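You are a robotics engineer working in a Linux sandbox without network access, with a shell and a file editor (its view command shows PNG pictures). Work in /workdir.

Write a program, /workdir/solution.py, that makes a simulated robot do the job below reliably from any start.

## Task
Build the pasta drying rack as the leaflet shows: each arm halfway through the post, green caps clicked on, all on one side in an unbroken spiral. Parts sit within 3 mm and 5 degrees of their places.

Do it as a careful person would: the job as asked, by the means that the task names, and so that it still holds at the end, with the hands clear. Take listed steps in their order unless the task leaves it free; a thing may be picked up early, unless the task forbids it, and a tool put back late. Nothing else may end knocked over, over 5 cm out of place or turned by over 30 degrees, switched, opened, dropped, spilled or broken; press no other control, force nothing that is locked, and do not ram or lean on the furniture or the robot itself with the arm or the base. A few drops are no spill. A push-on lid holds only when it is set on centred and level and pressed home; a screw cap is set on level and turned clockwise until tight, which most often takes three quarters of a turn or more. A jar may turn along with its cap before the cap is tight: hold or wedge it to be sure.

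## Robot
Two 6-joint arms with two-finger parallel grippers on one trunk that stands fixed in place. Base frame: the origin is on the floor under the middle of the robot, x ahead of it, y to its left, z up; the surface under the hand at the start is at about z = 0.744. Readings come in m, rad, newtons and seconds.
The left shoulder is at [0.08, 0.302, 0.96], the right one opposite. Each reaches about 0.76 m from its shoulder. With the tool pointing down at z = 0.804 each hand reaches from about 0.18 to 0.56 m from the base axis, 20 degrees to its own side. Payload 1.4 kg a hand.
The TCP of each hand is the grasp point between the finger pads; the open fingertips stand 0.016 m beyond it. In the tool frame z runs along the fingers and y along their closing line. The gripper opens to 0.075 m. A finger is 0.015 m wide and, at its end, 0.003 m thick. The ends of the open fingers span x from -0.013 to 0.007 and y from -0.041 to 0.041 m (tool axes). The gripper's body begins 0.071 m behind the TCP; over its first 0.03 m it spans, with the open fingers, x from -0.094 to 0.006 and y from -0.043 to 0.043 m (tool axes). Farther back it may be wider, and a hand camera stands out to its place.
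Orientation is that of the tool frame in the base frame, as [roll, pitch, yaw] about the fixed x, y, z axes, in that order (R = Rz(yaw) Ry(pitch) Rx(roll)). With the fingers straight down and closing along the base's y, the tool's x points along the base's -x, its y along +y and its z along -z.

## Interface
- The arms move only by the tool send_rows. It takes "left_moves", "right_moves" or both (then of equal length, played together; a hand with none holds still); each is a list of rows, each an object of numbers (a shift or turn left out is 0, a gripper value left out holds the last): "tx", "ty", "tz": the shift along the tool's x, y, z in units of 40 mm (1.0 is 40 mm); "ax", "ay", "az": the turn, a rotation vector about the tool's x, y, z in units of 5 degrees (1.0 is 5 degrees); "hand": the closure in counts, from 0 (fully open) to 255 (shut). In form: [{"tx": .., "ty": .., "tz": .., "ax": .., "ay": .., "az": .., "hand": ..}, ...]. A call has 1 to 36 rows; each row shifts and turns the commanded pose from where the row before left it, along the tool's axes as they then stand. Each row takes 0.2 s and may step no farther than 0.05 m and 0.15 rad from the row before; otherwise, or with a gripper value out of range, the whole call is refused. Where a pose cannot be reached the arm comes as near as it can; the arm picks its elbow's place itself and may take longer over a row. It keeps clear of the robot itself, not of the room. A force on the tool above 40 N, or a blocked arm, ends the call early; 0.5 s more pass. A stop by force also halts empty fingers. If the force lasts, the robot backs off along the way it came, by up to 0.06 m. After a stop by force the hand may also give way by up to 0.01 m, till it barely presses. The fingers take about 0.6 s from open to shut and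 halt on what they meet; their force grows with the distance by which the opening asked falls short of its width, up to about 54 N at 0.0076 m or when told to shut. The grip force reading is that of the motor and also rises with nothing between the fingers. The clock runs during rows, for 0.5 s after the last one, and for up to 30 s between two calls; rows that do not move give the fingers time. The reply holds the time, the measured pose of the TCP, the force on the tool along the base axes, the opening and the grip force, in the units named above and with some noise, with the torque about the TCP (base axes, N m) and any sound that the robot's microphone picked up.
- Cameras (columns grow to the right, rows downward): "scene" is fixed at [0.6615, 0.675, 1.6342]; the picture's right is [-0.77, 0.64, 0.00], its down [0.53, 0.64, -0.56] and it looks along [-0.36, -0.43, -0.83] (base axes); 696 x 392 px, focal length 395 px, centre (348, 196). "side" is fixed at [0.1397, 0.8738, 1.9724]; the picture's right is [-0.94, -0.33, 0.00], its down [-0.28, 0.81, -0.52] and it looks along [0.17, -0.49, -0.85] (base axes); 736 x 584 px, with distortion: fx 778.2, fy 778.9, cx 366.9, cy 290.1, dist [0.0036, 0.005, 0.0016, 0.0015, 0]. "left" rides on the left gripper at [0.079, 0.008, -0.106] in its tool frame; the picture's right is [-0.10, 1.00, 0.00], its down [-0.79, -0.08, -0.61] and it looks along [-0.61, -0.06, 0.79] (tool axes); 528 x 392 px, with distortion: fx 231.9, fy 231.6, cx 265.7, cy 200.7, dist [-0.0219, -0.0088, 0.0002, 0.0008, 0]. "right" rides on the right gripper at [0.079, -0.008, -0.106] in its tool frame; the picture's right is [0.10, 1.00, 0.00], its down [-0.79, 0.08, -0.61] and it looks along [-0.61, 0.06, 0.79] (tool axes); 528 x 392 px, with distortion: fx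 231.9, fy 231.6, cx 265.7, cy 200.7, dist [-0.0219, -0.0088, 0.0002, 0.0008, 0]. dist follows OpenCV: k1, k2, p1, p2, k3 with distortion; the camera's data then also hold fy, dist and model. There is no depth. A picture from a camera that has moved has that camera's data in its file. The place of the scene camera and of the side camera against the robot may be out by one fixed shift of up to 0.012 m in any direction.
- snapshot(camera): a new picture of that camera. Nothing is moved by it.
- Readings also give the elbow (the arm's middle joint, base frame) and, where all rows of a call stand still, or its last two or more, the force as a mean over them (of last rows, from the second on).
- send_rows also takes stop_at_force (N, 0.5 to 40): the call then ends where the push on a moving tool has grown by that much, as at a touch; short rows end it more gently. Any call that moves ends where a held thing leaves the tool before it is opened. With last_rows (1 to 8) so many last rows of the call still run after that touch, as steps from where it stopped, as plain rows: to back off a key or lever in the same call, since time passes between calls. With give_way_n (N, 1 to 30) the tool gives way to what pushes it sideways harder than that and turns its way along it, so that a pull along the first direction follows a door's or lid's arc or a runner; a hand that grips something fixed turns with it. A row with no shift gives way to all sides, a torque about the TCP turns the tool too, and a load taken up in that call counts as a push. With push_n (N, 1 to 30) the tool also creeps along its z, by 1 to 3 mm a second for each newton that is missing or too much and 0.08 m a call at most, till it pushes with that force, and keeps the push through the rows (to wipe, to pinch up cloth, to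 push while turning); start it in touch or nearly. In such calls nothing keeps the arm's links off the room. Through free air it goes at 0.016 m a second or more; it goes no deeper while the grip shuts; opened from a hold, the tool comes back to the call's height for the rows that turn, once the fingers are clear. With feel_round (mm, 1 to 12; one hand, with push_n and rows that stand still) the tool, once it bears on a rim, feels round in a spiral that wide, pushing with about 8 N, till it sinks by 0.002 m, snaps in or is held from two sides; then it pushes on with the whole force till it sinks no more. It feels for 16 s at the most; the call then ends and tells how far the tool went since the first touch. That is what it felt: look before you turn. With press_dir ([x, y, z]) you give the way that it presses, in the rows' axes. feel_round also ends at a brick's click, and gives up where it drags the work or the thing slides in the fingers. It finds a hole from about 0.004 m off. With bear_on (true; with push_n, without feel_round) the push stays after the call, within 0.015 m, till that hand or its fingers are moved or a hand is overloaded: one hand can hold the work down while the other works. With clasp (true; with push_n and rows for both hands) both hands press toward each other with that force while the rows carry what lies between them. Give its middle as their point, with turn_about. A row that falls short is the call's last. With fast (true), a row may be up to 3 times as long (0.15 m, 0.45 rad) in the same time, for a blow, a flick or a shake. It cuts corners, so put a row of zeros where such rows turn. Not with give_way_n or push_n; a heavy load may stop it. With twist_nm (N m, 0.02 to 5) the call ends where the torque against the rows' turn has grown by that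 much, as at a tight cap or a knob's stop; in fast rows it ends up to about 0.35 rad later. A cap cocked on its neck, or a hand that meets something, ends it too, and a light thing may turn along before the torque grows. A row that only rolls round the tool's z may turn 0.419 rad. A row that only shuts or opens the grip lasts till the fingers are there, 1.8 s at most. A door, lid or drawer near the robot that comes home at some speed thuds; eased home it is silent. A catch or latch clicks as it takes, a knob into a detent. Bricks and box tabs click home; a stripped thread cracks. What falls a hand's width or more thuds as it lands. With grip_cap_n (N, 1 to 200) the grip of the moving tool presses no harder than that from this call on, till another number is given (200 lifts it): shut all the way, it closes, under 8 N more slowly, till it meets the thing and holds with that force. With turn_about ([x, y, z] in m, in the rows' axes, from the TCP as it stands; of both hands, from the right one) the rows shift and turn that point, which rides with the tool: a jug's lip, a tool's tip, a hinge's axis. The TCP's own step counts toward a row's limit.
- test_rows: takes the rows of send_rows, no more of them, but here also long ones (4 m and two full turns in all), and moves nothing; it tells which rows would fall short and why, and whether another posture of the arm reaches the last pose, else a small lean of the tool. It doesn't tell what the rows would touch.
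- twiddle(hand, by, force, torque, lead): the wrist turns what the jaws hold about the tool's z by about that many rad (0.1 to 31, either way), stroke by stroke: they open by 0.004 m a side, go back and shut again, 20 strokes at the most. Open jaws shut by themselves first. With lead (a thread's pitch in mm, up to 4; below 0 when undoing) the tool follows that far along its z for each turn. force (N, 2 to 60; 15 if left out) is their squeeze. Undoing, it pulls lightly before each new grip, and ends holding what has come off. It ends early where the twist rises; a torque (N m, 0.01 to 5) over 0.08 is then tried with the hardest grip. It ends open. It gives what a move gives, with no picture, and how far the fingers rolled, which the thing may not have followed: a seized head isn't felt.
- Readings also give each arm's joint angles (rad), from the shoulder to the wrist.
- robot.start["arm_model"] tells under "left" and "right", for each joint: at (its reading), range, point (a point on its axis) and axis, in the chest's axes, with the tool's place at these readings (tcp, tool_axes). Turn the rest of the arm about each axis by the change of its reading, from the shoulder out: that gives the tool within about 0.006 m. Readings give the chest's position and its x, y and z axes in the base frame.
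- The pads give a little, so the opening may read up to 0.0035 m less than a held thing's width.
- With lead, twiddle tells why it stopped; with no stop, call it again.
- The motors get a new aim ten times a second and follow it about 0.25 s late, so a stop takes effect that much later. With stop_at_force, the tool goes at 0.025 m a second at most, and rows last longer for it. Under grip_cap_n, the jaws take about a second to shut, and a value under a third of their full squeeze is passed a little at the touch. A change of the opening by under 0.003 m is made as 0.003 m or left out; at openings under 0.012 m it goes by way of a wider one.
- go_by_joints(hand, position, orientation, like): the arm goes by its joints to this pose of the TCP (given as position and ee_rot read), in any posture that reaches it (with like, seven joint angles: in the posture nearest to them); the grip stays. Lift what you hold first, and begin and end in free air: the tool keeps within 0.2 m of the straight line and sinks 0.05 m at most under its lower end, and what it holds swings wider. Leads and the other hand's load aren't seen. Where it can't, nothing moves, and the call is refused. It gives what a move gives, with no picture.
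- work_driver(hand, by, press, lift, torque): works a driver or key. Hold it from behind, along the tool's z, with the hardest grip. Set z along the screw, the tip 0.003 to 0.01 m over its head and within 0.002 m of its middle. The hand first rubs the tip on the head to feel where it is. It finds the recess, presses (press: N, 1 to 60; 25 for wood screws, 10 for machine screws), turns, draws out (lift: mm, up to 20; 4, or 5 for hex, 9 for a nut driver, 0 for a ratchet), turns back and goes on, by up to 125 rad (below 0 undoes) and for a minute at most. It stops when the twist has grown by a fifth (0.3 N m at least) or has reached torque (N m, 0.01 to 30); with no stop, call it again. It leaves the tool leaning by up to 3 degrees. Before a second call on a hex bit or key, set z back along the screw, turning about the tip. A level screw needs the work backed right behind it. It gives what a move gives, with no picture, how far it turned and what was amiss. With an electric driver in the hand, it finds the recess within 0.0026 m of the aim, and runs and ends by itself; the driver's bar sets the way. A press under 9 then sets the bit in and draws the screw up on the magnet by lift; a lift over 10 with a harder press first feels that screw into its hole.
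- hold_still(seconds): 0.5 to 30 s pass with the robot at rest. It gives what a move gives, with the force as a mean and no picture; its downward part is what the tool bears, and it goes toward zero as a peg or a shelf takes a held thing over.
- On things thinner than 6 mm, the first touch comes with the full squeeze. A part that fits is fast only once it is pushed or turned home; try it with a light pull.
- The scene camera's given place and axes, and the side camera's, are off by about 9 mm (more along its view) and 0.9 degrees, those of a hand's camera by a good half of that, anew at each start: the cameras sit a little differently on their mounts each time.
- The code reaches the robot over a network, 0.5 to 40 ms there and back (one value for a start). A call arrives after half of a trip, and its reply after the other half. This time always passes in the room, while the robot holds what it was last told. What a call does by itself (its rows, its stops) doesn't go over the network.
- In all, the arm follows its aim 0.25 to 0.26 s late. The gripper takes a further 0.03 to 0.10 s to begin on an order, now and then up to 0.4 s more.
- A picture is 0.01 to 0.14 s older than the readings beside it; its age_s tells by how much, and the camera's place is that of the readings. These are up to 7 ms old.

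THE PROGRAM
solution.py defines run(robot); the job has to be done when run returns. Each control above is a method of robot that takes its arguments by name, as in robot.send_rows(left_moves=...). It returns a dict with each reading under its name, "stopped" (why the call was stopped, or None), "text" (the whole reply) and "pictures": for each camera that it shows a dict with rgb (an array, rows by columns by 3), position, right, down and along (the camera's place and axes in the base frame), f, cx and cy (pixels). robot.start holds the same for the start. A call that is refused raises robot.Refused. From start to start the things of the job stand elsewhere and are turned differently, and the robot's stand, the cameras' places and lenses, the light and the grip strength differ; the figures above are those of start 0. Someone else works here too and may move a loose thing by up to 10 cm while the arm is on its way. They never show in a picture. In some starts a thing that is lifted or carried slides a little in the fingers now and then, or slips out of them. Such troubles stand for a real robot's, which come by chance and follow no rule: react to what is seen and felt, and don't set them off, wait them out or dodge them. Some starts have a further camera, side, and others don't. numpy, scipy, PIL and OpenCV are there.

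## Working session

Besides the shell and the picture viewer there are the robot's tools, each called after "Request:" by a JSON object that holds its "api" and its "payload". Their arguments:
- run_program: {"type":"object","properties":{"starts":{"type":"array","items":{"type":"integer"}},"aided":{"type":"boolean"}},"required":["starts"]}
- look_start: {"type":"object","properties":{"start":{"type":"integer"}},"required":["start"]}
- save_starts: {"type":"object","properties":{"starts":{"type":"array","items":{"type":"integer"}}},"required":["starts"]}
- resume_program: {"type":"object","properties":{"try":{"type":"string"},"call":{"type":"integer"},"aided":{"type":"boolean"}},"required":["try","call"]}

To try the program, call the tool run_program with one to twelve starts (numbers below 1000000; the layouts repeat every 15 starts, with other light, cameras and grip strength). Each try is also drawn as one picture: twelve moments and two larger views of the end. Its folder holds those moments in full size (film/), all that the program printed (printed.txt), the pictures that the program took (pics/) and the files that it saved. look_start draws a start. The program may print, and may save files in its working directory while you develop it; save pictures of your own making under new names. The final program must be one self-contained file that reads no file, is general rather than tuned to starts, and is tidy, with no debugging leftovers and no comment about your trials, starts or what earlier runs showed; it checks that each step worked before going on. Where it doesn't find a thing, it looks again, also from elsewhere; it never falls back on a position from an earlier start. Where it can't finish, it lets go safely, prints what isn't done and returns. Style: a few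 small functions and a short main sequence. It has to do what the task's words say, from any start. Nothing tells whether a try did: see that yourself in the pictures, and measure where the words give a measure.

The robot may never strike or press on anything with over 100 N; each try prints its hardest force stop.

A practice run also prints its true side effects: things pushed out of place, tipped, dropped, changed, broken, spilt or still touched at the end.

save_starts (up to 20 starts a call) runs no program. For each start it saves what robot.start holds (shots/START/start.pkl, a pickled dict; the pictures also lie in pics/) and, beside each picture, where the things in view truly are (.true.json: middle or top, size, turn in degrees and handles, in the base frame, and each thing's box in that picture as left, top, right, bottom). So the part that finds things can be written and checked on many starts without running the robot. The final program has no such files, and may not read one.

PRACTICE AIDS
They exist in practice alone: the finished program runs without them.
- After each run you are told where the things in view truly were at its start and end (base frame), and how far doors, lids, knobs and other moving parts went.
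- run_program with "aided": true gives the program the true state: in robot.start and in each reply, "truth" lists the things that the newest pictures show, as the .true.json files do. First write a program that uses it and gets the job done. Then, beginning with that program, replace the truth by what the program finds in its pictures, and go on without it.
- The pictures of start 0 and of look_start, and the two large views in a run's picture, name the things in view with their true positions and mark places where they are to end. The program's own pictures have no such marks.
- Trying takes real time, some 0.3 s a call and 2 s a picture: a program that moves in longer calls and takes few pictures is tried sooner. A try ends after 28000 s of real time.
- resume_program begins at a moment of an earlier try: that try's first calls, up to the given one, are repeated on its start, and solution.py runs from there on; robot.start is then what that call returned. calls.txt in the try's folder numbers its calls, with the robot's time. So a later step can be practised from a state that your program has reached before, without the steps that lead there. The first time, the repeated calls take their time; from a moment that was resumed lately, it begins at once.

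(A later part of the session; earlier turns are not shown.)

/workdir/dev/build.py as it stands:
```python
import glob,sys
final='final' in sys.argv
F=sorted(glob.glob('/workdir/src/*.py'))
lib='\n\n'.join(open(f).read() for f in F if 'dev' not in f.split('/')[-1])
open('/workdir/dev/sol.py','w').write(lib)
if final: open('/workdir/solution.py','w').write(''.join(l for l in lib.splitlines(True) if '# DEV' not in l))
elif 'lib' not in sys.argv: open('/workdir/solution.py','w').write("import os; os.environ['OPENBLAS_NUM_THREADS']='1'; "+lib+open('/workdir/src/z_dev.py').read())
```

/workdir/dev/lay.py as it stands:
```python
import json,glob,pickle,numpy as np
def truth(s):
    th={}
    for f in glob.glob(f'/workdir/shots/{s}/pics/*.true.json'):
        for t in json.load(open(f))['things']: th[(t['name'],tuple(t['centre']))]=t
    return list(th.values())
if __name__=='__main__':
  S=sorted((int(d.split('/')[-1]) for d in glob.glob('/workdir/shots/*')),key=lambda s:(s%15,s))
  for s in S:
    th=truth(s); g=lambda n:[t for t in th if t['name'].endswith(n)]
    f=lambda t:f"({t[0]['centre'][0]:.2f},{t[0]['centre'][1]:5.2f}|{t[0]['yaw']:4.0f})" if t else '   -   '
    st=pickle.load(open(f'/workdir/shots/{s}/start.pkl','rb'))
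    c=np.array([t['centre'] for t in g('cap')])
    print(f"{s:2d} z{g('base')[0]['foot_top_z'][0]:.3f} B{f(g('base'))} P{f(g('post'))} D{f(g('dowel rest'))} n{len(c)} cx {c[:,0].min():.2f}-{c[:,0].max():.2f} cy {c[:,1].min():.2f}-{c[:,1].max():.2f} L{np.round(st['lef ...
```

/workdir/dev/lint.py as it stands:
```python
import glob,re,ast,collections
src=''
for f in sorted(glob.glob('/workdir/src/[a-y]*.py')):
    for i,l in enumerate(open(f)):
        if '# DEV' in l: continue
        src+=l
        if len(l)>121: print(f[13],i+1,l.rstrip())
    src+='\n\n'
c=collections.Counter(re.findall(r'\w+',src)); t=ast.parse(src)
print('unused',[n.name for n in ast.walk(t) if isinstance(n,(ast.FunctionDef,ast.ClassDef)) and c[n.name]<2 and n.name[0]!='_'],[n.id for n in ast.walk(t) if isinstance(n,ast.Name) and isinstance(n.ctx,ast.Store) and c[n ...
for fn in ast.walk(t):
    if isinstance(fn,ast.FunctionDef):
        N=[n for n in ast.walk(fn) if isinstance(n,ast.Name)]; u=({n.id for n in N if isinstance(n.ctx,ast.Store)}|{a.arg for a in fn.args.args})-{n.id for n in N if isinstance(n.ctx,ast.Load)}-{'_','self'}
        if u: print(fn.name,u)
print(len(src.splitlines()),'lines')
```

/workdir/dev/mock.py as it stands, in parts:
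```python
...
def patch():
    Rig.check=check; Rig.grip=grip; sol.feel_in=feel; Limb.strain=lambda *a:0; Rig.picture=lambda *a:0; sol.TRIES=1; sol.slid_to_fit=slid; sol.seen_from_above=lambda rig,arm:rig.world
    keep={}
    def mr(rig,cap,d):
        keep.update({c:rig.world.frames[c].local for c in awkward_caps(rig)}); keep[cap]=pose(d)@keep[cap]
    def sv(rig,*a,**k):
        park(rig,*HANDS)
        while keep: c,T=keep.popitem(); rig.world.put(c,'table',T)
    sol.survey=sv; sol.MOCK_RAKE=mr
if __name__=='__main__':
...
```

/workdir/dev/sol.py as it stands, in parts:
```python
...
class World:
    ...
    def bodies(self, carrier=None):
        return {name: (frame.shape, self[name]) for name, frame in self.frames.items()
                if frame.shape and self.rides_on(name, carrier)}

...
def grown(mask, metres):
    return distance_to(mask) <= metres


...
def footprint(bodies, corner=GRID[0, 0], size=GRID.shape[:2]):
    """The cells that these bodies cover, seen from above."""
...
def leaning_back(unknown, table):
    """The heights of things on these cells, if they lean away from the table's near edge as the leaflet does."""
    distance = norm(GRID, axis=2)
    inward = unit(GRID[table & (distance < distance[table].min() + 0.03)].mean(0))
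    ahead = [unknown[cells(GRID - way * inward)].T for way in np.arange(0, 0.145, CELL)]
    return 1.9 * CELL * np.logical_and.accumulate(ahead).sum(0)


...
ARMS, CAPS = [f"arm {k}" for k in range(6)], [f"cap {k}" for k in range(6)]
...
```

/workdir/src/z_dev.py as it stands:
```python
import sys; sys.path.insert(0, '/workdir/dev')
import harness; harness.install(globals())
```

View /workdir/runs/052_start109513/film.png

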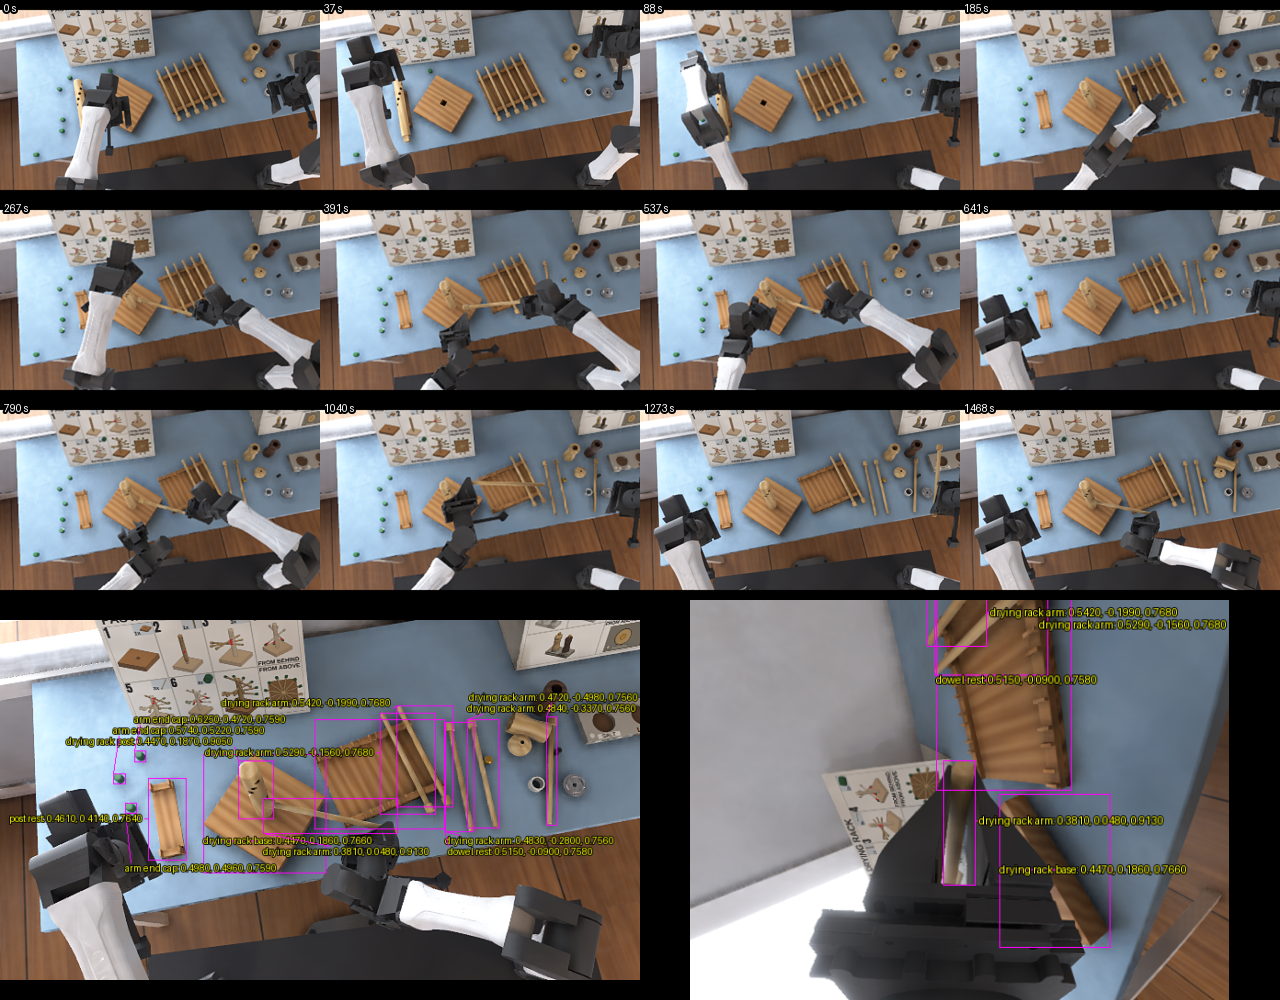

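```bash
cd /workdir/dev && python3 t37.py '052_*' 2>&1 | tail -3; sed -n 222,267p ../src/i_handling.py; sed -n 140,165p ../src/j_post.py; sed -n 100,112p ../src/l_caps.py; sed -n 155,175p ../src/l_caps.py
```

```text
def resting(world, hand, tilt):
    """A stance on the table for the held thing, tilted by so many degrees, in which the fingers close level."""
    name = world.on(hand)[0]
    stance = pose(turn=tilt * DEG * Y) @ pose(turn=(np.pi / 2 - heading((inv(world[name]) @ world[hand])[:3, 1])) * Z)
    return raised(stance, -apply(stance, world.frames[name].shape.points)[:, 2].min())


def bare_places(rig, name, stance, near, barred=False):
    """Poses, with their costs, in which a thing can rest on a bare part of the table near a point."""
    world = rig.world
    busy = grown(footprint(world.bodies("table").values()) | ~rig.terrain.bare, 0.025) | barred
    spots = GRID[::4, ::4][~busy[::4, ::4]]
    places = [(0.03 * norm(spot - near), world["table"] @ pose([*spot, 0], turn * DEG * Z) @ stance)
              for spot in spots[np.argsort(norm(spots - near, axis=1))[:300]] for turn in range(0, 360, 15)]
    return [(cost, T) for cost, T in places if not busy[cells(apply(T, world.frames[name].shape.points))].any()]


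def put_down(rig, hand, places):
    """Sets the held thing down in the best of these places, even if it has swivelled in the fingers."""
    world, limb, name = rig.world, rig.limbs[hand], rig.held(hand)
    space, grasp = rig.space(hand, width=opening(name), without=[name]), inv(world[name]) @ world[hand]
    places = [(cost + 0.002 * np.abs(limb.angles(place @ grasp)[4:]).sum(), place) for cost, place in places]
    place = best_of(places, lambda place: picking_merit(space, place @ grasp), "put down " + name, 0.007)
    with contextlib.suppress(Unseen):
        bring(rig, hand, raised(place))
    rig.glide(hand, tool_for(world, hand, name, raised(place, 0.008)))
    rig.glide(hand, tool_for(world, hand, name, raised(place, -0.003)), speed=0.02, push=TOUCHING)
    rests = inv(world["table"]) @ place
    rests[:2, 3] = world[name][:2, 3]
    world.put(name, "table", rests)
    let_go(rig, hand)
    rig.check(hand, [name], 4)


def put_back(rig, hand):
    """Returns the held thing to where it was taken from, or else lays it near there."""
    name = rig.held(hand)
    place = rig.taken_from[name]
    park(rig, OTHER[hand])
    rig.doubtful.add(name)
    try:
        put_down(rig, hand, [(0, place @ pose(turn=roll * DEG * Z)) for roll in range(0, 360, 15)])
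    except NoWay:
        rig.fallen.add(name)
        put_down(rig, hand, [option for tilt in (90, -90) for option in
                             bare_places(rig, name, resting(rig.world, hand, tilt), place[:2, 3], racks_ground(rig))])
            if seating_merit(rig, quarters, hand, grasp) > 0.004:
                seat_post(rig, hand, quarters)
            else:
                hand_over(rig, hand, rod_grasp(*((125, 92) if grasp[2, 3] > 0.18 else (240, 115)), 0, POST_PINCH),
                          later_merit=functools.partial(seating_merit, rig, quarters, OTHER[hand]))
    if "post" not in world.on("base"):
        raise Setback("the post is not in the base")
    for hand in HANDS:
        rig.check(hand, ["base", "post"], if_in_view=True)
    park(rig, RIGHT)


def work_spot(rig):
    """The nearest place between the arms where the rack has room to turn."""
    world = rig.world
    others = [body for name, body in world.bodies("table").items() if name not in CAPS + ["post"] + world.parts("base")]
    room = distance_to(footprint(others) | (rig.terrain.height > 0.025)) - RACK_RADIUS
    cost = np.maximum(norm(GRID - HANDY_SPOT, axis=2), 0.04) + 0.3 * norm(GRID - world["base"][:2, 3], axis=2)
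    cost += 8 * np.maximum(0.012 - room, 0) + 8 * np.maximum(0.115 - rig.terrain.inland, 0)
    LOG('spot', GRID.reshape(-1, 2)[cost.argmin()] / MM, round(room.flat[cost.argmin()] / MM), round(rig.terrain.inland.flat[cost.argmin()] / MM))  # DEV
    return GRID.reshape(-1, 2)[cost.argmin()]


def racks_ground(rig):
    """The cells that the base slides over, and those that the finished rack screens from the left arm."""
    way = hull(footprint([(BASE, pose([*share * (rig.spot - rig.world["base"][:2, 3]), 0]) @ rig.world["base"])

CAP_PLACE, CAP_REACH = np.array([0.52, 0.36]), 0.6


def handy_ground(rig):
    """The cells from which the left hand can easily take a cap, also beside the finished rack."""
    cramped = grown(rig.terrain.height > 0.02, 0.07) | racks_ground(rig)
    return (norm(GRID - FOOT[LEFT][:2, 3], axis=2) < CAP_REACH) & ~cramped


def awkward_caps(rig):
    """The caps that are upside down, far out or in the rack's way, nearest first."""
    world, handy = rig.world, handy_ground(rig)
                pick(rig, hand, cap, grasp)
            if rig.held(hand) in CAPS:
                set_cap_down(rig, hand)


def way_to_go(rig):
    """For each cell, how far a cap has to slide from there, round what is in the way, to handy ground."""
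    room = distance_to(footprint(body for name, body in rig.world.bodies("table").items() if name not in CAPS))
    free = (room > 0.014) & (rig.terrain.height < 0.02) & (rig.terrain.inland > 0.02)
    reached, way = handy_ground(rig) & free, 2 * np.maximum(0.032 - room, 0)
    for _ in range(40):
        way += 0.01 * ~reached
        reached = grown(reached, 0.012) & free
    return way


def rake(rig, cap):
    """Draws a cap nearer with the arm in the left hand, whose head slides on the table and serves as a hook."""
    world, arm, at, way = rig.world, rig.held(LEFT), rig.world[cap][:3, 3], way_to_go(rig)
    whole, sweeping, hand_alone = rig.space(LEFT), rig.space(LEFT, without=CAPS), rig.space(LEFT, without=[arm])
```

View /workdir/tmp/a.png

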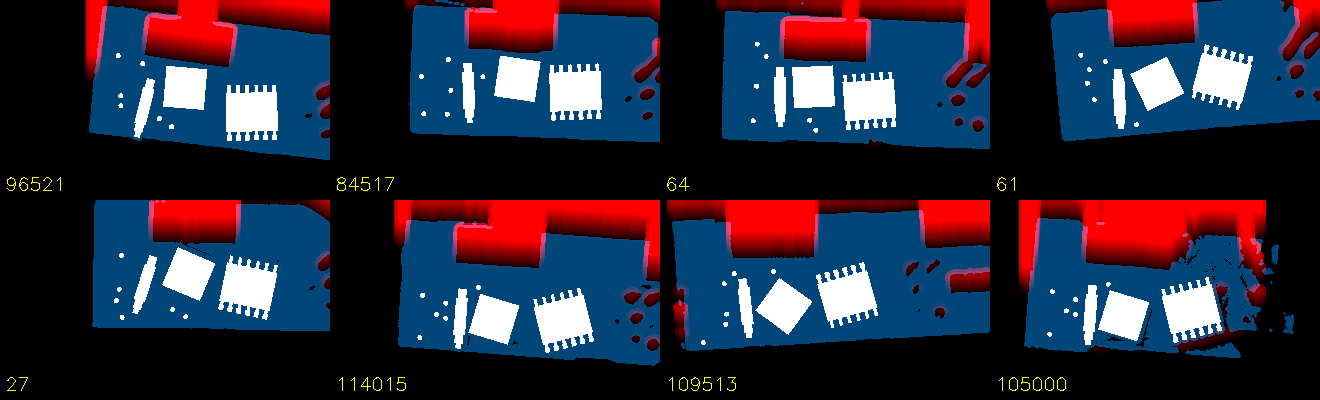

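```bash
cd /workdir && dev/e <<'E'
sub('e','''        height = leaning_back(unknown, table)
''','''        height = leaning_back(unknown, table)
        workplace = footprint(body for name, body in world.bodies("table").items() if name not in ARMS)
        height = np.maximum(height, 0.12 * (unknown & ~grown(workplace | (height > 0.25), 0.14)))
''')
E
cd dev && python3 t37.py '0[345][0-9]_*' 2>&1 | tail -3; python3 -c "
import cv2; a=cv2.imread('/workdir/tmp/a.png'); print(a.shape); h=a.shape[0]//200
import numpy as np
if h>8:
    n=min(h//2*2,16); a=np.hstack([a[:n*100],a[n*100:n*200]]); a=cv2.resize(a,None,fx=.6,fy=.6,interpolation=cv2.INTER_AREA)
cv2.imwrite('/workdir/tmp/a.png',a)"
```

```text
(2400, 1320, 3)
```

View /workdir/tmp/a.png

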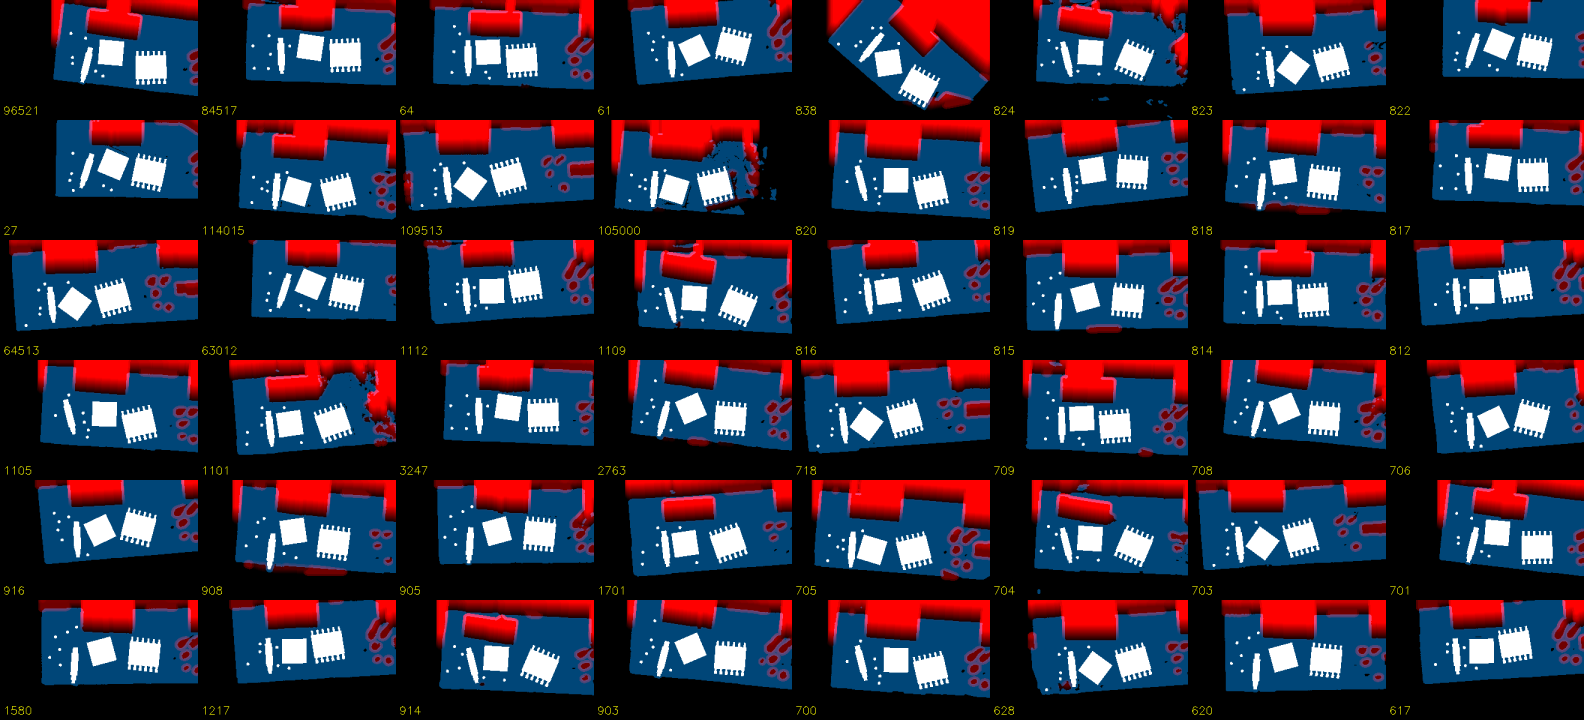

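```bash
cd /workdir && dev/e <<'E'
sub('e','''        height = np.maximum(height, 0.12 * (unknown & ~grown(workplace | (height > 0.25), 0.14)))
''','''        standing_apart = unknown & (self.inland > 0.05) & ~grown(workplace | (height > 0.18), 0.14)
        height = np.maximum(height, 0.12 * standing_apart)
''')
E
cd dev && python3 t37.py '0[2345][0-9]_*' 2>&1 | tail -3; python3 -c "
import cv2; a=cv2.imread('/workdir/tmp/a.png'); print(a.shape); h=a.shape[0]//200
import numpy as np
if h>8:
    n=min(h//2*2,16); a=np.hstack([a[:n*100],a[n*100:n*200]]); a=cv2.resize(a,None,fx=.6,fy=.6,interpolation=cv2.INTER_AREA)
cv2.imwrite('/workdir/tmp/a.png',a)"
```

```text
(5600, 1320, 3)
```

View /workdir/tmp/a.png

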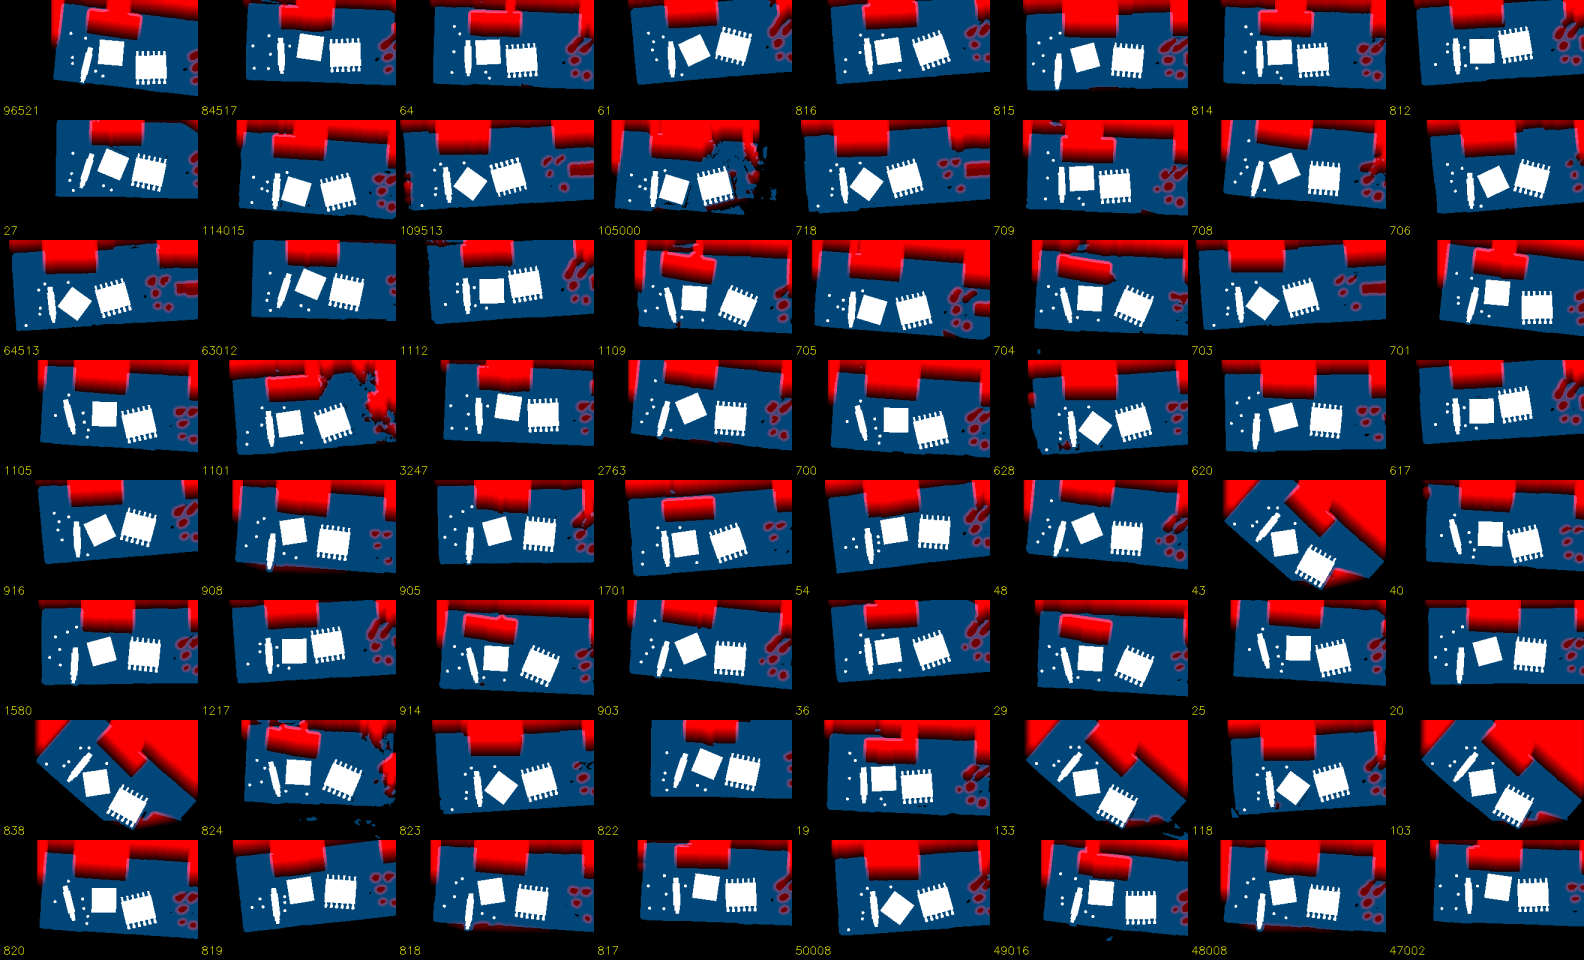

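```bash
cd /workdir && python3 dev/build.py && python3 dev/lint.py; (cd dev; export OPENBLAS_NUM_THREADS=1; nohup python3 mock.py "[0,30,1,31,2,32,3,18,4,19,5,35,80,6,21,81,7,8,9,10,25,40,11,12,13,28,118,14,29,'052_start109513','052_start105000','052_start114015','052_start64']" > ../tmp/o1 2>&1 &) ; sleep 1
```

```text
unused ['run'] []
2766 lines
```

Request:
{"api": "run_program", "payload": {"starts": [109513,61,105000,64513,1101,1217], "aided": true}}

```text
start 109513: the program ran to its end; ended at 248 s after 194 calls; force stops 0; side effects: none; picture: runs/053_start109513/film.png
truly, at the start (base frame, m): drying rack base middle [0.463, 0.225, 0.766], turned 54.0 degrees; drying rack post middle [0.452, 0.413, 0.781], turned -84.0 degrees; drying rack arm middle [0.48, 0.017, 0.768], turned -74.0 degrees; drying rack arm middle [0.492, -0.027, 0.768], turned -74.0 degrees; drying rack arm middle [0.504, -0.069, 0.768], turned -74.0 degrees; drying rack arm middle [0.517, -0.113, 0.768], turned -74.0 degrees; drying rack arm middle [0.529, -0.156, 0.768], turned -74.0 degrees; drying rack arm middle [0.542, -0.199, 0.768], turned -74.0 degrees; arm end cap middle [0.373, 0.513, 0.759], turned -99.0 degrees; arm end cap middle [0.574, 0.522, 0.759], turned -84.0 degrees; arm end cap middle [0.625, 0.472, 0.759], turned 14.0 degrees; arm end cap middle [0.424, 0.51, 0.759], turned -23.0 degrees; arm end cap middle [0.637, 0.278, 0.759], turned -92.0 degrees; arm end cap middle [0.282, 0.627, 0.759], turned -139.0 degrees; white burr ring middle [0.439, -0.455, 0.757], turned -86.0 degrees; grinder foot middle [0.424, -0.541, 0.759], turned -86.0 degrees
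truly, at the end (base frame, m): drying rack base middle [0.447, 0.182, 0.766], turned 49.0 degrees; drying rack post middle [0.447, 0.181, 0.904], turned -131.0 degrees; drying rack arm middle [0.445, 0.175, 0.906], turned -25.0 degrees; drying rack arm middle [0.492, -0.026, 0.768], turned -74.0 degrees; drying rack arm middle [0.504, -0.069, 0.768], turned -74.0 degrees; drying rack arm middle [0.517, -0.113, 0.768], turned -74.0 degrees; drying rack arm middle [0.529, -0.155, 0.768], turned -74.0 degrees; drying rack arm middle [0.541, -0.199, 0.768], turned -74.0 degrees; arm end cap middle [0.373, 0.513, 0.759], turned -99.0 degrees; arm end cap middle [0.574, 0.522, 0.759], turned -84.0 degrees; arm end cap middle [0.625, 0.472, 0.759], turned 14.0 degrees; arm end cap middle [0.424, 0.51, 0.759], turned -23.0 degrees; arm end cap middle [0.477, 0.536, 0.759], turned -60.0 degrees; arm end cap middle [0.518, 0.495, 0.759], turned -165.0 degrees; dowel rest middle [0.514, -0.09, 0.758], turned -74.0 degrees; post rest middle [0.461, 0.414, 0.764], turned -84.0 degrees
END

start 61: the program ran to its end; ended at 327 s after 263 calls; force stops 0; side effects: none; picture: runs/053_start61/film.png
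truly, at the start (base frame, m): drying rack base middle [0.576, 0.011, 0.766], turned -155.0 degrees; drying rack post middle [0.501, 0.198, 0.781], turned -87.0 degrees; drying rack arm middle [0.63, -0.2, 0.768], turned -105.0 degrees; drying rack arm middle [0.619, -0.243, 0.768], turned -105.0 degrees; drying rack arm middle [0.608, -0.286, 0.768], turned -105.0 degrees; drying rack arm middle [0.596, -0.33, 0.768], turned -105.0 degrees; drying rack arm middle [0.585, -0.373, 0.768], turned -105.0 degrees; drying rack arm middle [0.574, -0.417, 0.768], turned -105.0 degrees; arm end cap middle [0.498, 0.323, 0.759], turned -6.0 degrees; arm end cap middle [0.647, 0.349, 0.759], turned -41.0 degrees; arm end cap middle [0.72, 0.39, 0.759], turned -95.0 degrees; arm end cap middle [0.374, 0.112, 0.759], turned -65.0 degrees; arm end cap middle [0.581, 0.358, 0.759], turned 74.0 degrees; arm end cap middle [0.688, 0.269, 0.759], turned -97.0 degrees; white burr ring middle [0.522, -0.683, 0.757], turned -85.0 degrees; brass grinder nut middle [0.594, -0.581, 0.757], turned -85.0 degrees
truly, at the end (base frame, m): drying rack base middle [0.525, 0.012, 0.766], turned -153.0 degrees; drying rack post middle [0.525, 0.013, 0.905], turned -153.0 degrees; drying rack arm middle [0.519, 0.007, 0.906], turned -47.0 degrees; drying rack arm middle [0.619, -0.243, 0.768], turned -105.0 degrees; drying rack arm middle [0.608, -0.286, 0.768], turned -105.0 degrees; drying rack arm middle [0.596, -0.33, 0.768], turned -105.0 degrees; drying rack arm middle [0.585, -0.373, 0.768], turned -105.0 degrees; drying rack arm middle [0.574, -0.417, 0.768], turned -105.0 degrees; arm end cap middle [0.498, 0.323, 0.759], turned -6.0 degrees; arm end cap middle [0.647, 0.349, 0.759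], turned -41.0 degrees; arm end cap middle [0.462, 0.377, 0.759], turned -63.0 degrees; arm end cap middle [0.519, 0.378, 0.759], turned -19.0 degrees; arm end cap middle [0.581, 0.358, 0.759], turned 74.0 degrees; arm end cap middle [0.538, 0.299, 0.759], turned -95.0 degrees; dowel rest middle [0.606, -0.309, 0.758], turned -105.0 degrees; post rest middle [0.51, 0.2, 0.765], turned -87.0 degrees
END

start 105000: the program ran to its end; ended at 274 s after 203 calls; force stops 0; side effects: none; picture: runs/053_start105000/film.png
truly, at the start (base frame, m): drying rack base middle [0.411, 0.176, 0.761], turned -17.0 degrees; drying rack post middle [0.414, 0.342, 0.776], turned -95.0 degrees; drying rack arm middle [0.377, -0.06, 0.763], turned -76.0 degrees; drying rack arm middle [0.388, -0.104, 0.763], turned -76.0 degrees; drying rack arm middle [0.398, -0.147, 0.763], turned -76.0 degrees; drying rack arm middle [0.409, -0.192, 0.763], turned -76.0 degrees; drying rack arm middle [0.419, -0.235, 0.763], turned -76.0 degrees; drying rack arm middle [0.43, -0.278, 0.763], turned -76.0 degrees; arm end cap middle [0.418, 0.414, 0.754], turned -100.0 degrees; arm end cap middle [0.322, 0.543, 0.754], turned -92.0 degrees; arm end cap middle [0.532, 0.529, 0.754], turned 78.0 degrees; arm end cap middle [0.436, 0.46, 0.754], turned -40.0 degrees; arm end cap middle [0.492, 0.413, 0.754], turned -110.0 degrees; arm end cap middle [0.568, 0.252, 0.754], turned 35.0 degrees; dowel rest middle [0.407, -0.168, 0.753], turned -76.0 degrees; post rest middle [0.424, 0.341, 0.76], turned -95.0 degrees
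truly, at the end (base frame, m): drying rack base middle [0.451, 0.127, 0.761], turned -7.0 degrees; drying rack post middle [0.451, 0.128, 0.9], turned -98.0 degrees; drying rack arm middle [0.452, 0.117, 0.901], turned -3.0 degrees; drying rack arm middle [0.388, -0.104, 0.763], turned -76.0 degrees; drying rack arm middle [0.398, -0.147, 0.763], turned -76.0 degrees; drying rack arm middle [0.409, -0.192, 0.763], turned -76.0 degrees; drying rack arm middle [0.419, -0.235, 0.763], turned -76.0 degrees; drying rack arm middle [0.43, -0.278, 0.763], turned -76.0 degrees; arm end cap middle [0.418, 0.414, 0.754], turned -100.0 degrees; arm end cap middle [0.322, 0.543, 0.754], turned -92.0 degrees; arm end cap middle [0.532, 0.529, 0.754], turned 78.0 degrees; arm end cap middle [0.436, 0.46, 0.754], turned -40.0 degrees; arm end cap middle [0.492, 0.413, 0.754], turned -110.0 degrees; arm end cap middle [0.534, 0.397, 0.754], turned 52.0 degrees; brass grinder nut middle [0.388, -0.425, 0.752], turned -95.0 degrees; white burr ring middle [0.3, -0.513, 0.752], turned -95.0 degrees
END

start 64513: the program ran to its end; ended at 232 s after 185 calls; force stops 0; side effects: none; picture: runs/053_start64513/film.png
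truly, at the start (base frame, m): drying rack base middle [0.463, 0.225, 0.766], turned 54.0 degrees; drying rack post middle [0.452, 0.413, 0.781], turned -84.0 degrees; drying rack arm middle [0.48, 0.017, 0.768], turned -74.0 degrees; drying rack arm middle [0.492, -0.027, 0.768], turned -74.0 degrees; drying rack arm middle [0.504, -0.069, 0.768], turned -74.0 degrees; drying rack arm middle [0.517, -0.113, 0.768], turned -74.0 degrees; drying rack arm middle [0.529, -0.156, 0.768], turned -74.0 degrees; drying rack arm middle [0.542, -0.199, 0.768], turned -74.0 degrees; arm end cap middle [0.373, 0.513, 0.759], turned -99.0 degrees; arm end cap middle [0.574, 0.522, 0.759], turned -84.0 degrees; arm end cap middle [0.625, 0.472, 0.759], turned 14.0 degrees; arm end cap middle [0.424, 0.51, 0.759], turned -23.0 degrees; arm end cap middle [0.637, 0.278, 0.759], turned -92.0 degrees; arm end cap middle [0.282, 0.627, 0.759], turned -139.0 degrees; white burr ring middle [0.439, -0.455, 0.757], turned -86.0 degrees; grinder foot middle [0.424, -0.541, 0.759], turned -86.0 degrees
truly, at the end (base frame, m): drying rack base middle [0.455, 0.19, 0.766], turned 54.0 degrees; drying rack post middle [0.455, 0.19, 0.905], turned -125.0 degrees; drying rack arm middle [0.454, 0.185, 0.906], turned -19.0 degrees; drying rack arm middle [0.493, -0.027, 0.768], turned -74.0 degrees; drying rack arm middle [0.505, -0.069, 0.768], turned -74.0 degrees; drying rack arm middle [0.517, -0.113, 0.768], turned -74.0 degrees; drying rack arm middle [0.53, -0.156, 0.768], turned -74.0 degrees; drying rack arm middle [0.542, -0.199, 0.768], turned -74.0 degrees; arm end cap middle [0.373, 0.513, 0.759], turned -99.0 degrees; arm end cap middle [0.574, 0.522, 0.759], turned -84.0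 degrees; arm end cap middle [0.625, 0.472, 0.759], turned 14.0 degrees; arm end cap middle [0.424, 0.51, 0.759], turned -23.0 degrees; arm end cap middle [0.496, 0.498, 0.759], turned -60.0 degrees; arm end cap middle [0.282, 0.627, 0.759], turned -139.0 degrees; dowel rest middle [0.515, -0.09, 0.758], turned -74.0 degrees; post rest middle [0.461, 0.413, 0.765], turned -84.0 degrees
END

start 1101: the program ran to its end; ended at 257 s after 196 calls; force stops 0; side effects: none; picture: runs/053_start1101/film.png
truly, at the start (base frame, m): drying rack base middle [0.465, 0.083, 0.748], turned -172.0 degrees; drying rack post middle [0.424, 0.243, 0.763], turned -84.0 degrees; drying rack arm middle [0.434, -0.168, 0.75], turned -71.0 degrees; drying rack arm middle [0.448, -0.211, 0.75], turned -71.0 degrees; drying rack arm middle [0.463, -0.252, 0.75], turned -71.0 degrees; drying rack arm middle [0.478, -0.296, 0.75], turned -71.0 degrees; drying rack arm middle [0.492, -0.337, 0.75], turned -71.0 degrees; drying rack arm middle [0.507, -0.38, 0.75], turned -71.0 degrees; arm end cap middle [0.599, 0.125, 0.741], turned -176.0 degrees; arm end cap middle [0.298, 0.436, 0.741], turned 150.0 degrees; arm end cap middle [0.599, 0.308, 0.741], turned -11.0 degrees; arm end cap middle [0.456, 0.313, 0.741], turned 57.0 degrees; arm end cap middle [0.308, -0.012, 0.741], turned -134.0 degrees; arm end cap middle [0.395, 0.432, 0.741], turned -15.0 degrees; post rest middle [0.433, 0.244, 0.747], turned -84.0 degrees; dowel rest middle [0.474, -0.273, 0.74], turned -71.0 degrees
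truly, at the end (base frame, m): drying rack base middle [0.477, 0.057, 0.748], turned -174.0 degrees; drying rack post middle [0.477, 0.057, 0.887], turned -85.0 degrees; drying rack arm middle [0.479, 0.05, 0.888], turned 17.0 degrees; drying rack arm middle [0.448, -0.211, 0.75], turned -71.0 degrees; drying rack arm middle [0.463, -0.252, 0.75], turned -71.0 degrees; drying rack arm middle [0.478, -0.296, 0.75], turned -71.0 degrees; drying rack arm middle [0.492, -0.337, 0.75], turned -71.0 degrees; drying rack arm middle [0.507, -0.38, 0.75], turned -71.0 degrees; arm end cap middle [0.565, 0.397, 0.741], turned -144.0 degrees; arm end cap middle [0.298, 0.436, 0.741], turned 150.0 degrees; arm end cap middle [0.599, 0.308, 0.741], turned -11.0 degrees; arm end cap middle [0.456, 0.313, 0.741], turned 57.0 degrees; arm end cap middle [0.523, 0.356, 0.741], turned -66.0 degrees; arm end cap middle [0.395, 0.432, 0.741], turned -15.0 degrees; dowel rest middle [0.474, -0.273, 0.74], turned -71.0 degrees; drying rack leaflet middle [0.747, 0.06, 0.863], turned -86.0 degrees
END

start 1217: the program ran to its end; ended at 276 s after 218 calls; force stops 0; side effects: none; picture: runs/053_start1217/film.png
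truly, at the start (base frame, m): drying rack base middle [0.566, 0.045, 0.763], turned 1.0 degrees; drying rack post middle [0.525, 0.253, 0.778], turned -86.0 degrees; drying rack arm middle [0.602, -0.121, 0.765], turned -81.0 degrees; drying rack arm middle [0.609, -0.166, 0.765], turned -81.0 degrees; drying rack arm middle [0.616, -0.209, 0.765], turned -81.0 degrees; drying rack arm middle [0.624, -0.254, 0.765], turned -81.0 degrees; drying rack arm middle [0.631, -0.298, 0.765], turned -81.0 degrees; drying rack arm middle [0.638, -0.342, 0.765], turned -81.0 degrees; arm end cap middle [0.458, 0.428, 0.756], turned -79.0 degrees; arm end cap middle [0.626, 0.328, 0.756], turned -48.0 degrees; arm end cap middle [0.426, 0.088, 0.756], turned -4.0 degrees; arm end cap middle [0.562, 0.329, 0.756], turned -153.0 degrees; arm end cap middle [0.597, 0.189, 0.756], turned 119.0 degrees; arm end cap middle [0.447, 0.181, 0.756], turned 39.0 degrees; white burr ring middle [0.5, -0.636, 0.754], turned -86.0 degrees; brass grinder nut middle [0.573, -0.536, 0.753], turned -86.0 degrees
truly, at the end (base frame, m): drying rack base middle [0.522, 0.034, 0.763], turned 2.0 degrees; drying rack post middle [0.522, 0.034, 0.901], turned -88.0 degrees; drying rack arm middle [0.523, 0.027, 0.902], turned 13.0 degrees; drying rack arm middle [0.609, -0.166, 0.765], turned -81.0 degrees; drying rack arm middle [0.616, -0.209, 0.765], turned -81.0 degrees; drying rack arm middle [0.624, -0.254, 0.765], turned -81.0 degrees; drying rack arm middle [0.631, -0.298, 0.765], turned -81.0 degrees; drying rack arm middle [0.638, -0.342, 0.765], turned -81.0 degrees; arm end cap middle [0.458, 0.428, 0.756], turned -79.0 degrees; arm end cap middle [0.626, 0.328, 0.756], turned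 -48.0 degrees; arm end cap middle [0.515, 0.42, 0.756], turned 43.0 degrees; arm end cap middle [0.562, 0.329, 0.756], turned -153.0 degrees; arm end cap middle [0.476, 0.319, 0.756], turned 131.0 degrees; arm end cap middle [0.515, 0.36, 0.756], turned 71.0 degrees; dowel rest middle [0.624, -0.231, 0.755], turned -81.0 degrees; drying rack leaflet middle [0.85, 0.072, 0.877], turned -86.0 degrees
END
```

```bash
cd /workdir; for d in runs/053_*; do echo $d; grep "ENDS\|   ends\|SETBACK" $d/out.txt | cut -c1-90 | awk '{$1="";printf "%s |",$0}'; echo; done; cut -c1-170 tmp/o1
```

```text
runs/053_start105000
 before post 1.0 | INJECT flip post | post scene camera [74 98] | post right camera [0 0] | post left camera [20 15] | post side camera [ 75 104] | after post 1.0 | before arm rest -1.0 | INJECT flip arm rest | arm rest scene camera [34 22] | arm rest right camera [3 7] | arm rest left camera [0 0] | arm rest side camera [99 84] | arm rest right camera [93 68] | after arm rest 1.0 | Setback('arm 0 is stuck in the post') ['mount_first_arm', 'mount_arm', 'thread_arm |
runs/053_start109513
 before post 1.0 | INJECT flip post | post scene camera [0 0] | post right camera [0 0] | post left camera [0 0] | post side camera [0 0] | post left camera [ 65 101] | after post 1.0 | before arm rest 1.0 | INJECT flip arm rest | arm rest scene camera [0 0] | arm rest right camera [0 0] | arm rest left camera [0 0] | arm rest side camera [0 0] | arm rest right camera [43 73] | after arm rest 1.0 |
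runs/053_start1101
 before post 1.0 | INJECT flip post | post scene camera [0 0] | post right camera [0 0] | post left camera [0 0] | post side camera [0 0] | post left camera [ 74 105] | after post 1.0 | before arm rest 1.0 | INJECT flip arm rest | arm rest scene camera [0 0] | arm rest right camera [0 0] | arm rest left camera [0 0] | arm rest side camera [0 0] | arm rest right camera [44 72] | arm rest right camera [60 89] | after arm rest 1.0 |
runs/053_start1217
 before post 1.0 | INJECT flip post | post scene camera [0 0] | post right camera [0 0] | post left camera [0 0] | post side camera [0 0] | post left camera [ 75 104] | post left camera [ 77 100] | after post 1.0 | before arm rest 1.0 | INJECT flip arm rest | arm rest scene camera [0 0] | arm rest right camera [0 0] | arm rest left camera [0 0] | arm rest side camera [0 0] | arm rest right camera [61 85] | arm rest right camera [62 85] | after arm rest 1.0 |
runs/053_start61
 before post 1.0 | INJECT flip post | post scene camera [0 0] | post right camera [0 0] | post left camera [0 0] | post side camera [0 0] | post left camera [ 75 106] | after post 1.0 | before arm rest 1.0 | INJECT flip arm rest | arm rest scene camera [0 0] | arm rest right camera [0 0] | arm rest left camera [0 0] | arm rest side camera [0 0] | arm rest right camera [53 81] | arm rest right camera [65 86] | after arm rest 1.0 |
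runs/053_start64513
 before post 1.0 | INJECT flip post | post scene camera [0 0] | post right camera [0 0] | post left camera [0 0] | post side camera [0 0] | post left camera [ 68 103] | after post 1.0 | before arm rest 1.0 | INJECT flip arm rest | arm rest scene camera [0 0] | arm rest right camera [0 0] | arm rest left camera [0 0] | arm rest side camera [0 0] | arm rest right camera [50 79] | arm rest right camera [48 71] | after arm rest 1.0 |
Traceback (most recent call last):
  File "/workdir/dev/mock.py", line 68, in <module>
    for i,(step,*args) in enumerate(sol.STEPS): L.append(('STEP',i,round(rig.robot.t),round(time.time()-t))); step(rig,*args)
                                                                                                              ~~~~^^^^^^^^^^^
  File "/workdir/dev/sol.py", line 2645, in look_around
    examine_ends(rig, "post")
    ~~~~~~~~~~~~^^^^^^^^^^^^^
  File "/workdir/dev/sol.py", line 1548, in examine_ends
    shares = np.array([try_guess(world.copy(), picture, name, spot, stance, doubt) for stance in stances])
                       ~~~~~~~~~^^^^^^^^^^^^^^^^^^^^^^^^^^^^^^^^^^^^^^^^^^^^^^^^^^
  File "/workdir/dev/sol.py", line 954, in try_guess
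    return shown(world, picture, world.parts(name), fit(world, picture, world.parts(name)))
  File "/workdir/dev/sol.py", line 959, in shown
    return np.mean([shares.get(part, 0) * min(1, 1.25 * in_view(world, picture, part))
                    ^^^^^^^^^^
AttributeError: 'int' object has no attribute 'get'
```

```bash
cd /workdir && sed -i 's/sol.survey=sv; sol.MOCK_RAKE=mr/sol.survey=sv; sol.MOCK_RAKE=mr; sol.examine_ends=lambda *a:0/' dev/mock.py && grep -n "SETBACK" -B28 -A40 runs/053_start105000/out.txt | cut -c1-170
```

```text
224-  thread -93 [ -0.1  -1.6 -93.8  -1.1  -0.1   0.1]
225-    #162 t230 send r n6 [458.9  43.9 913.6] F [-0.4, -1.5, -0.4] w 0.0109
226-   see#164 left  b:97 p:87 a0:98 a4:46 | b[4,1,1]y-7t0 p[3,1,1]y-98t0 a0[3,1,1]
227-  thread -63 [ -0.1  -1.6 -63.5  -1.2  -0.2  -0.2]
228-    #165 t233 send r n6 [455.3  74.2 913.9] F [-1.6, -4.2, 1.4] w 0.0109
229-   see#167 left  b:95 p:84 a0:96 a3:41 a4:42 | b[4,1,1]y-7t0 p[3,1,2]y-98t0 a0[3,1,1]
230-  thread -32 [  0.1  -1.2 -33.   -1.2  -0.2  -0.2]
231-    #168 t236 send r n6 [451.7 103.2 914.6] F [-2.1, -4.5, 0.1] w 0.0109
232-   see#170 left  b:98 p:89 a0:98 a2:43 a3:49 | b[4,1,1]y-7t0 p[3,1,2]y-98t1 a0[3,1,1]
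233-  thread -2 [ 0.  -0.3 -6.9  0.2  0.6 -0.9]
234-    #171 t239 send r n2 [452.2 105.3 914.9] F [-2.4, -3.9, 0.0] w 0.0109
235-   see#173 left  b:94 p:88 a0:94 a2:45 | b[4,1,1]y-7t0 p[3,1,2]y-97t2 a0[3,0,1]
236-  thread 0 [-0.1 -0.1 -6.7  0.9  1.5 -1.8]
237-    #174 t241 send r n2 [453.1 106.1 915.1] F [-2.3, -7.2, 2.7] w 0.0109
238-   see#176 left  b:96 p:88 a0:94 a2:47 | b[4,1,1]y-7t0 p[3,1,2]y-97t3 a0[3,1,1]
239-  thread 0 [-0.2 -0.2 -6.5  0.8  1.8 -2.5]
240-    #177 t244 send r n2 [454.4 105.4 915.7] F [-0.1, -0.4, 0.3] w 0.0109
241-   see#179 left  b:96 p:88 a0:93 a2:42 | b[4,1,1]y-7t0 p[3,1,1]y-97t3 a0[3,0,1]
242-  thread 0 [-0.2 -0.1 -6.8  0.8  1.8 -3. ]
243-    #180 t246 send r n2 [454.5 105.9 915.7] F [-1.6, -2.1, -0.3] w 0.0105
244-   see#182 left  b:98 p:86 a0:97 a2:44 | b[4,1,1]y-7t0 p[2,1,1]y-97t3 a0[3,0,1]
245-  thread 0 [-0.3 -0.1 -7.   0.7  1.6 -3.6]
246-    #183 t249 send r n2 [454.9 105.7 915. ] F [-4.6, -6.1, 2.6] w 0.0105
247-   see#185 left  b:98 p:87 a0:98 a2:47 | b[4,1,1]y-7t0 p[3,1,1]y-97t3 a0[3,0,1]
248-  thread 0 [-0.   0.1 -7.1  0.8  1.5 -4. ]
249-    #186 t252 send r n2 [456.  105.  915.5] F [-2.6, -3.4, -0.5] w 0.0109
250-   see#188 left  b:100 p:86 a0:97 a2:47 | b[4,1,1]y-7t0 p[3,1,1]y-97t3 a0[3,0,1]
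251-  thread 0 [-0.5 -0.3 -7.   0.9  1.6 -4.5]
252:SETBACK Setback('arm 0 is stuck in the post') ['mount_first_arm', 'mount_arm', 'thread_arm', 'slide_arm']
253-Setback at mount first arm: arm 0 is stuck in the post.
254-    #189 t254 send l n1 [ 459.5   26.9 1021.3] F [-6.5, 3.1, -5.1] w 0.0683
255-    #190 t255 send r n2 [453.7 103.3 905.8] F [-4.5, -4.1, 0.5] w 0.0437
256-    #191 t257 send r n6 [411.8  79.7 918.1] F [1.5, 1.3, -1.5] w 0.0437
257-    #192 t261 send l n17 [ 278.3  376.2 1058.7] F [1.1, 0.5, 2.5] w 0.0683
258-    #193 t268 send r n27 [ 272.2 -377.6 1060. ] F [1.9, 0.7, -0.2] w 0.0437
259-   see#195 scene b:100 p:93 a0:92 a4:41 a5:43 | b[4,1,1]y-7t0 p[5,0,2]y-98t0
260-   see#196 side  b:100 p:98 a0:98 | b[3,1,1]y-7t0 p[3,0,2]y-98t0
261-   see#197 left  b:99 p:94 a0:99 a1:0 | b[3,2,1]y-7t0 p[4,0,2]y-98t0
262-   see#198 right b:89 | b[3,1,1]y-7t0
263-   see#199 scene b:100 p:96 a0:92 a2:46 a5:45 | b[3,1,1]y-7t0 p[4,0,2]y-98t0
264-   threaded arm 0 0.42
265-   see#200 right b:100 a2:49 | b[3,1,1]y-7t0
266-   see#201 left  b:99 p:96 a0:100 a1:0 | b[3,1,1]y-7t0 p[4,0,2]y-98t0
267-   see#202 side  b:100 p:98 a0:99 | b[3,1,1]y-7t0 p[4,0,2]y-98t0
268-   threaded arm 0 0.91
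269-    #203 t274 send l n1 [ 276.8  376.3 1058. ] F [1.6, 0.8, 0.6] w 0.0683
270-ARM 0 98
```

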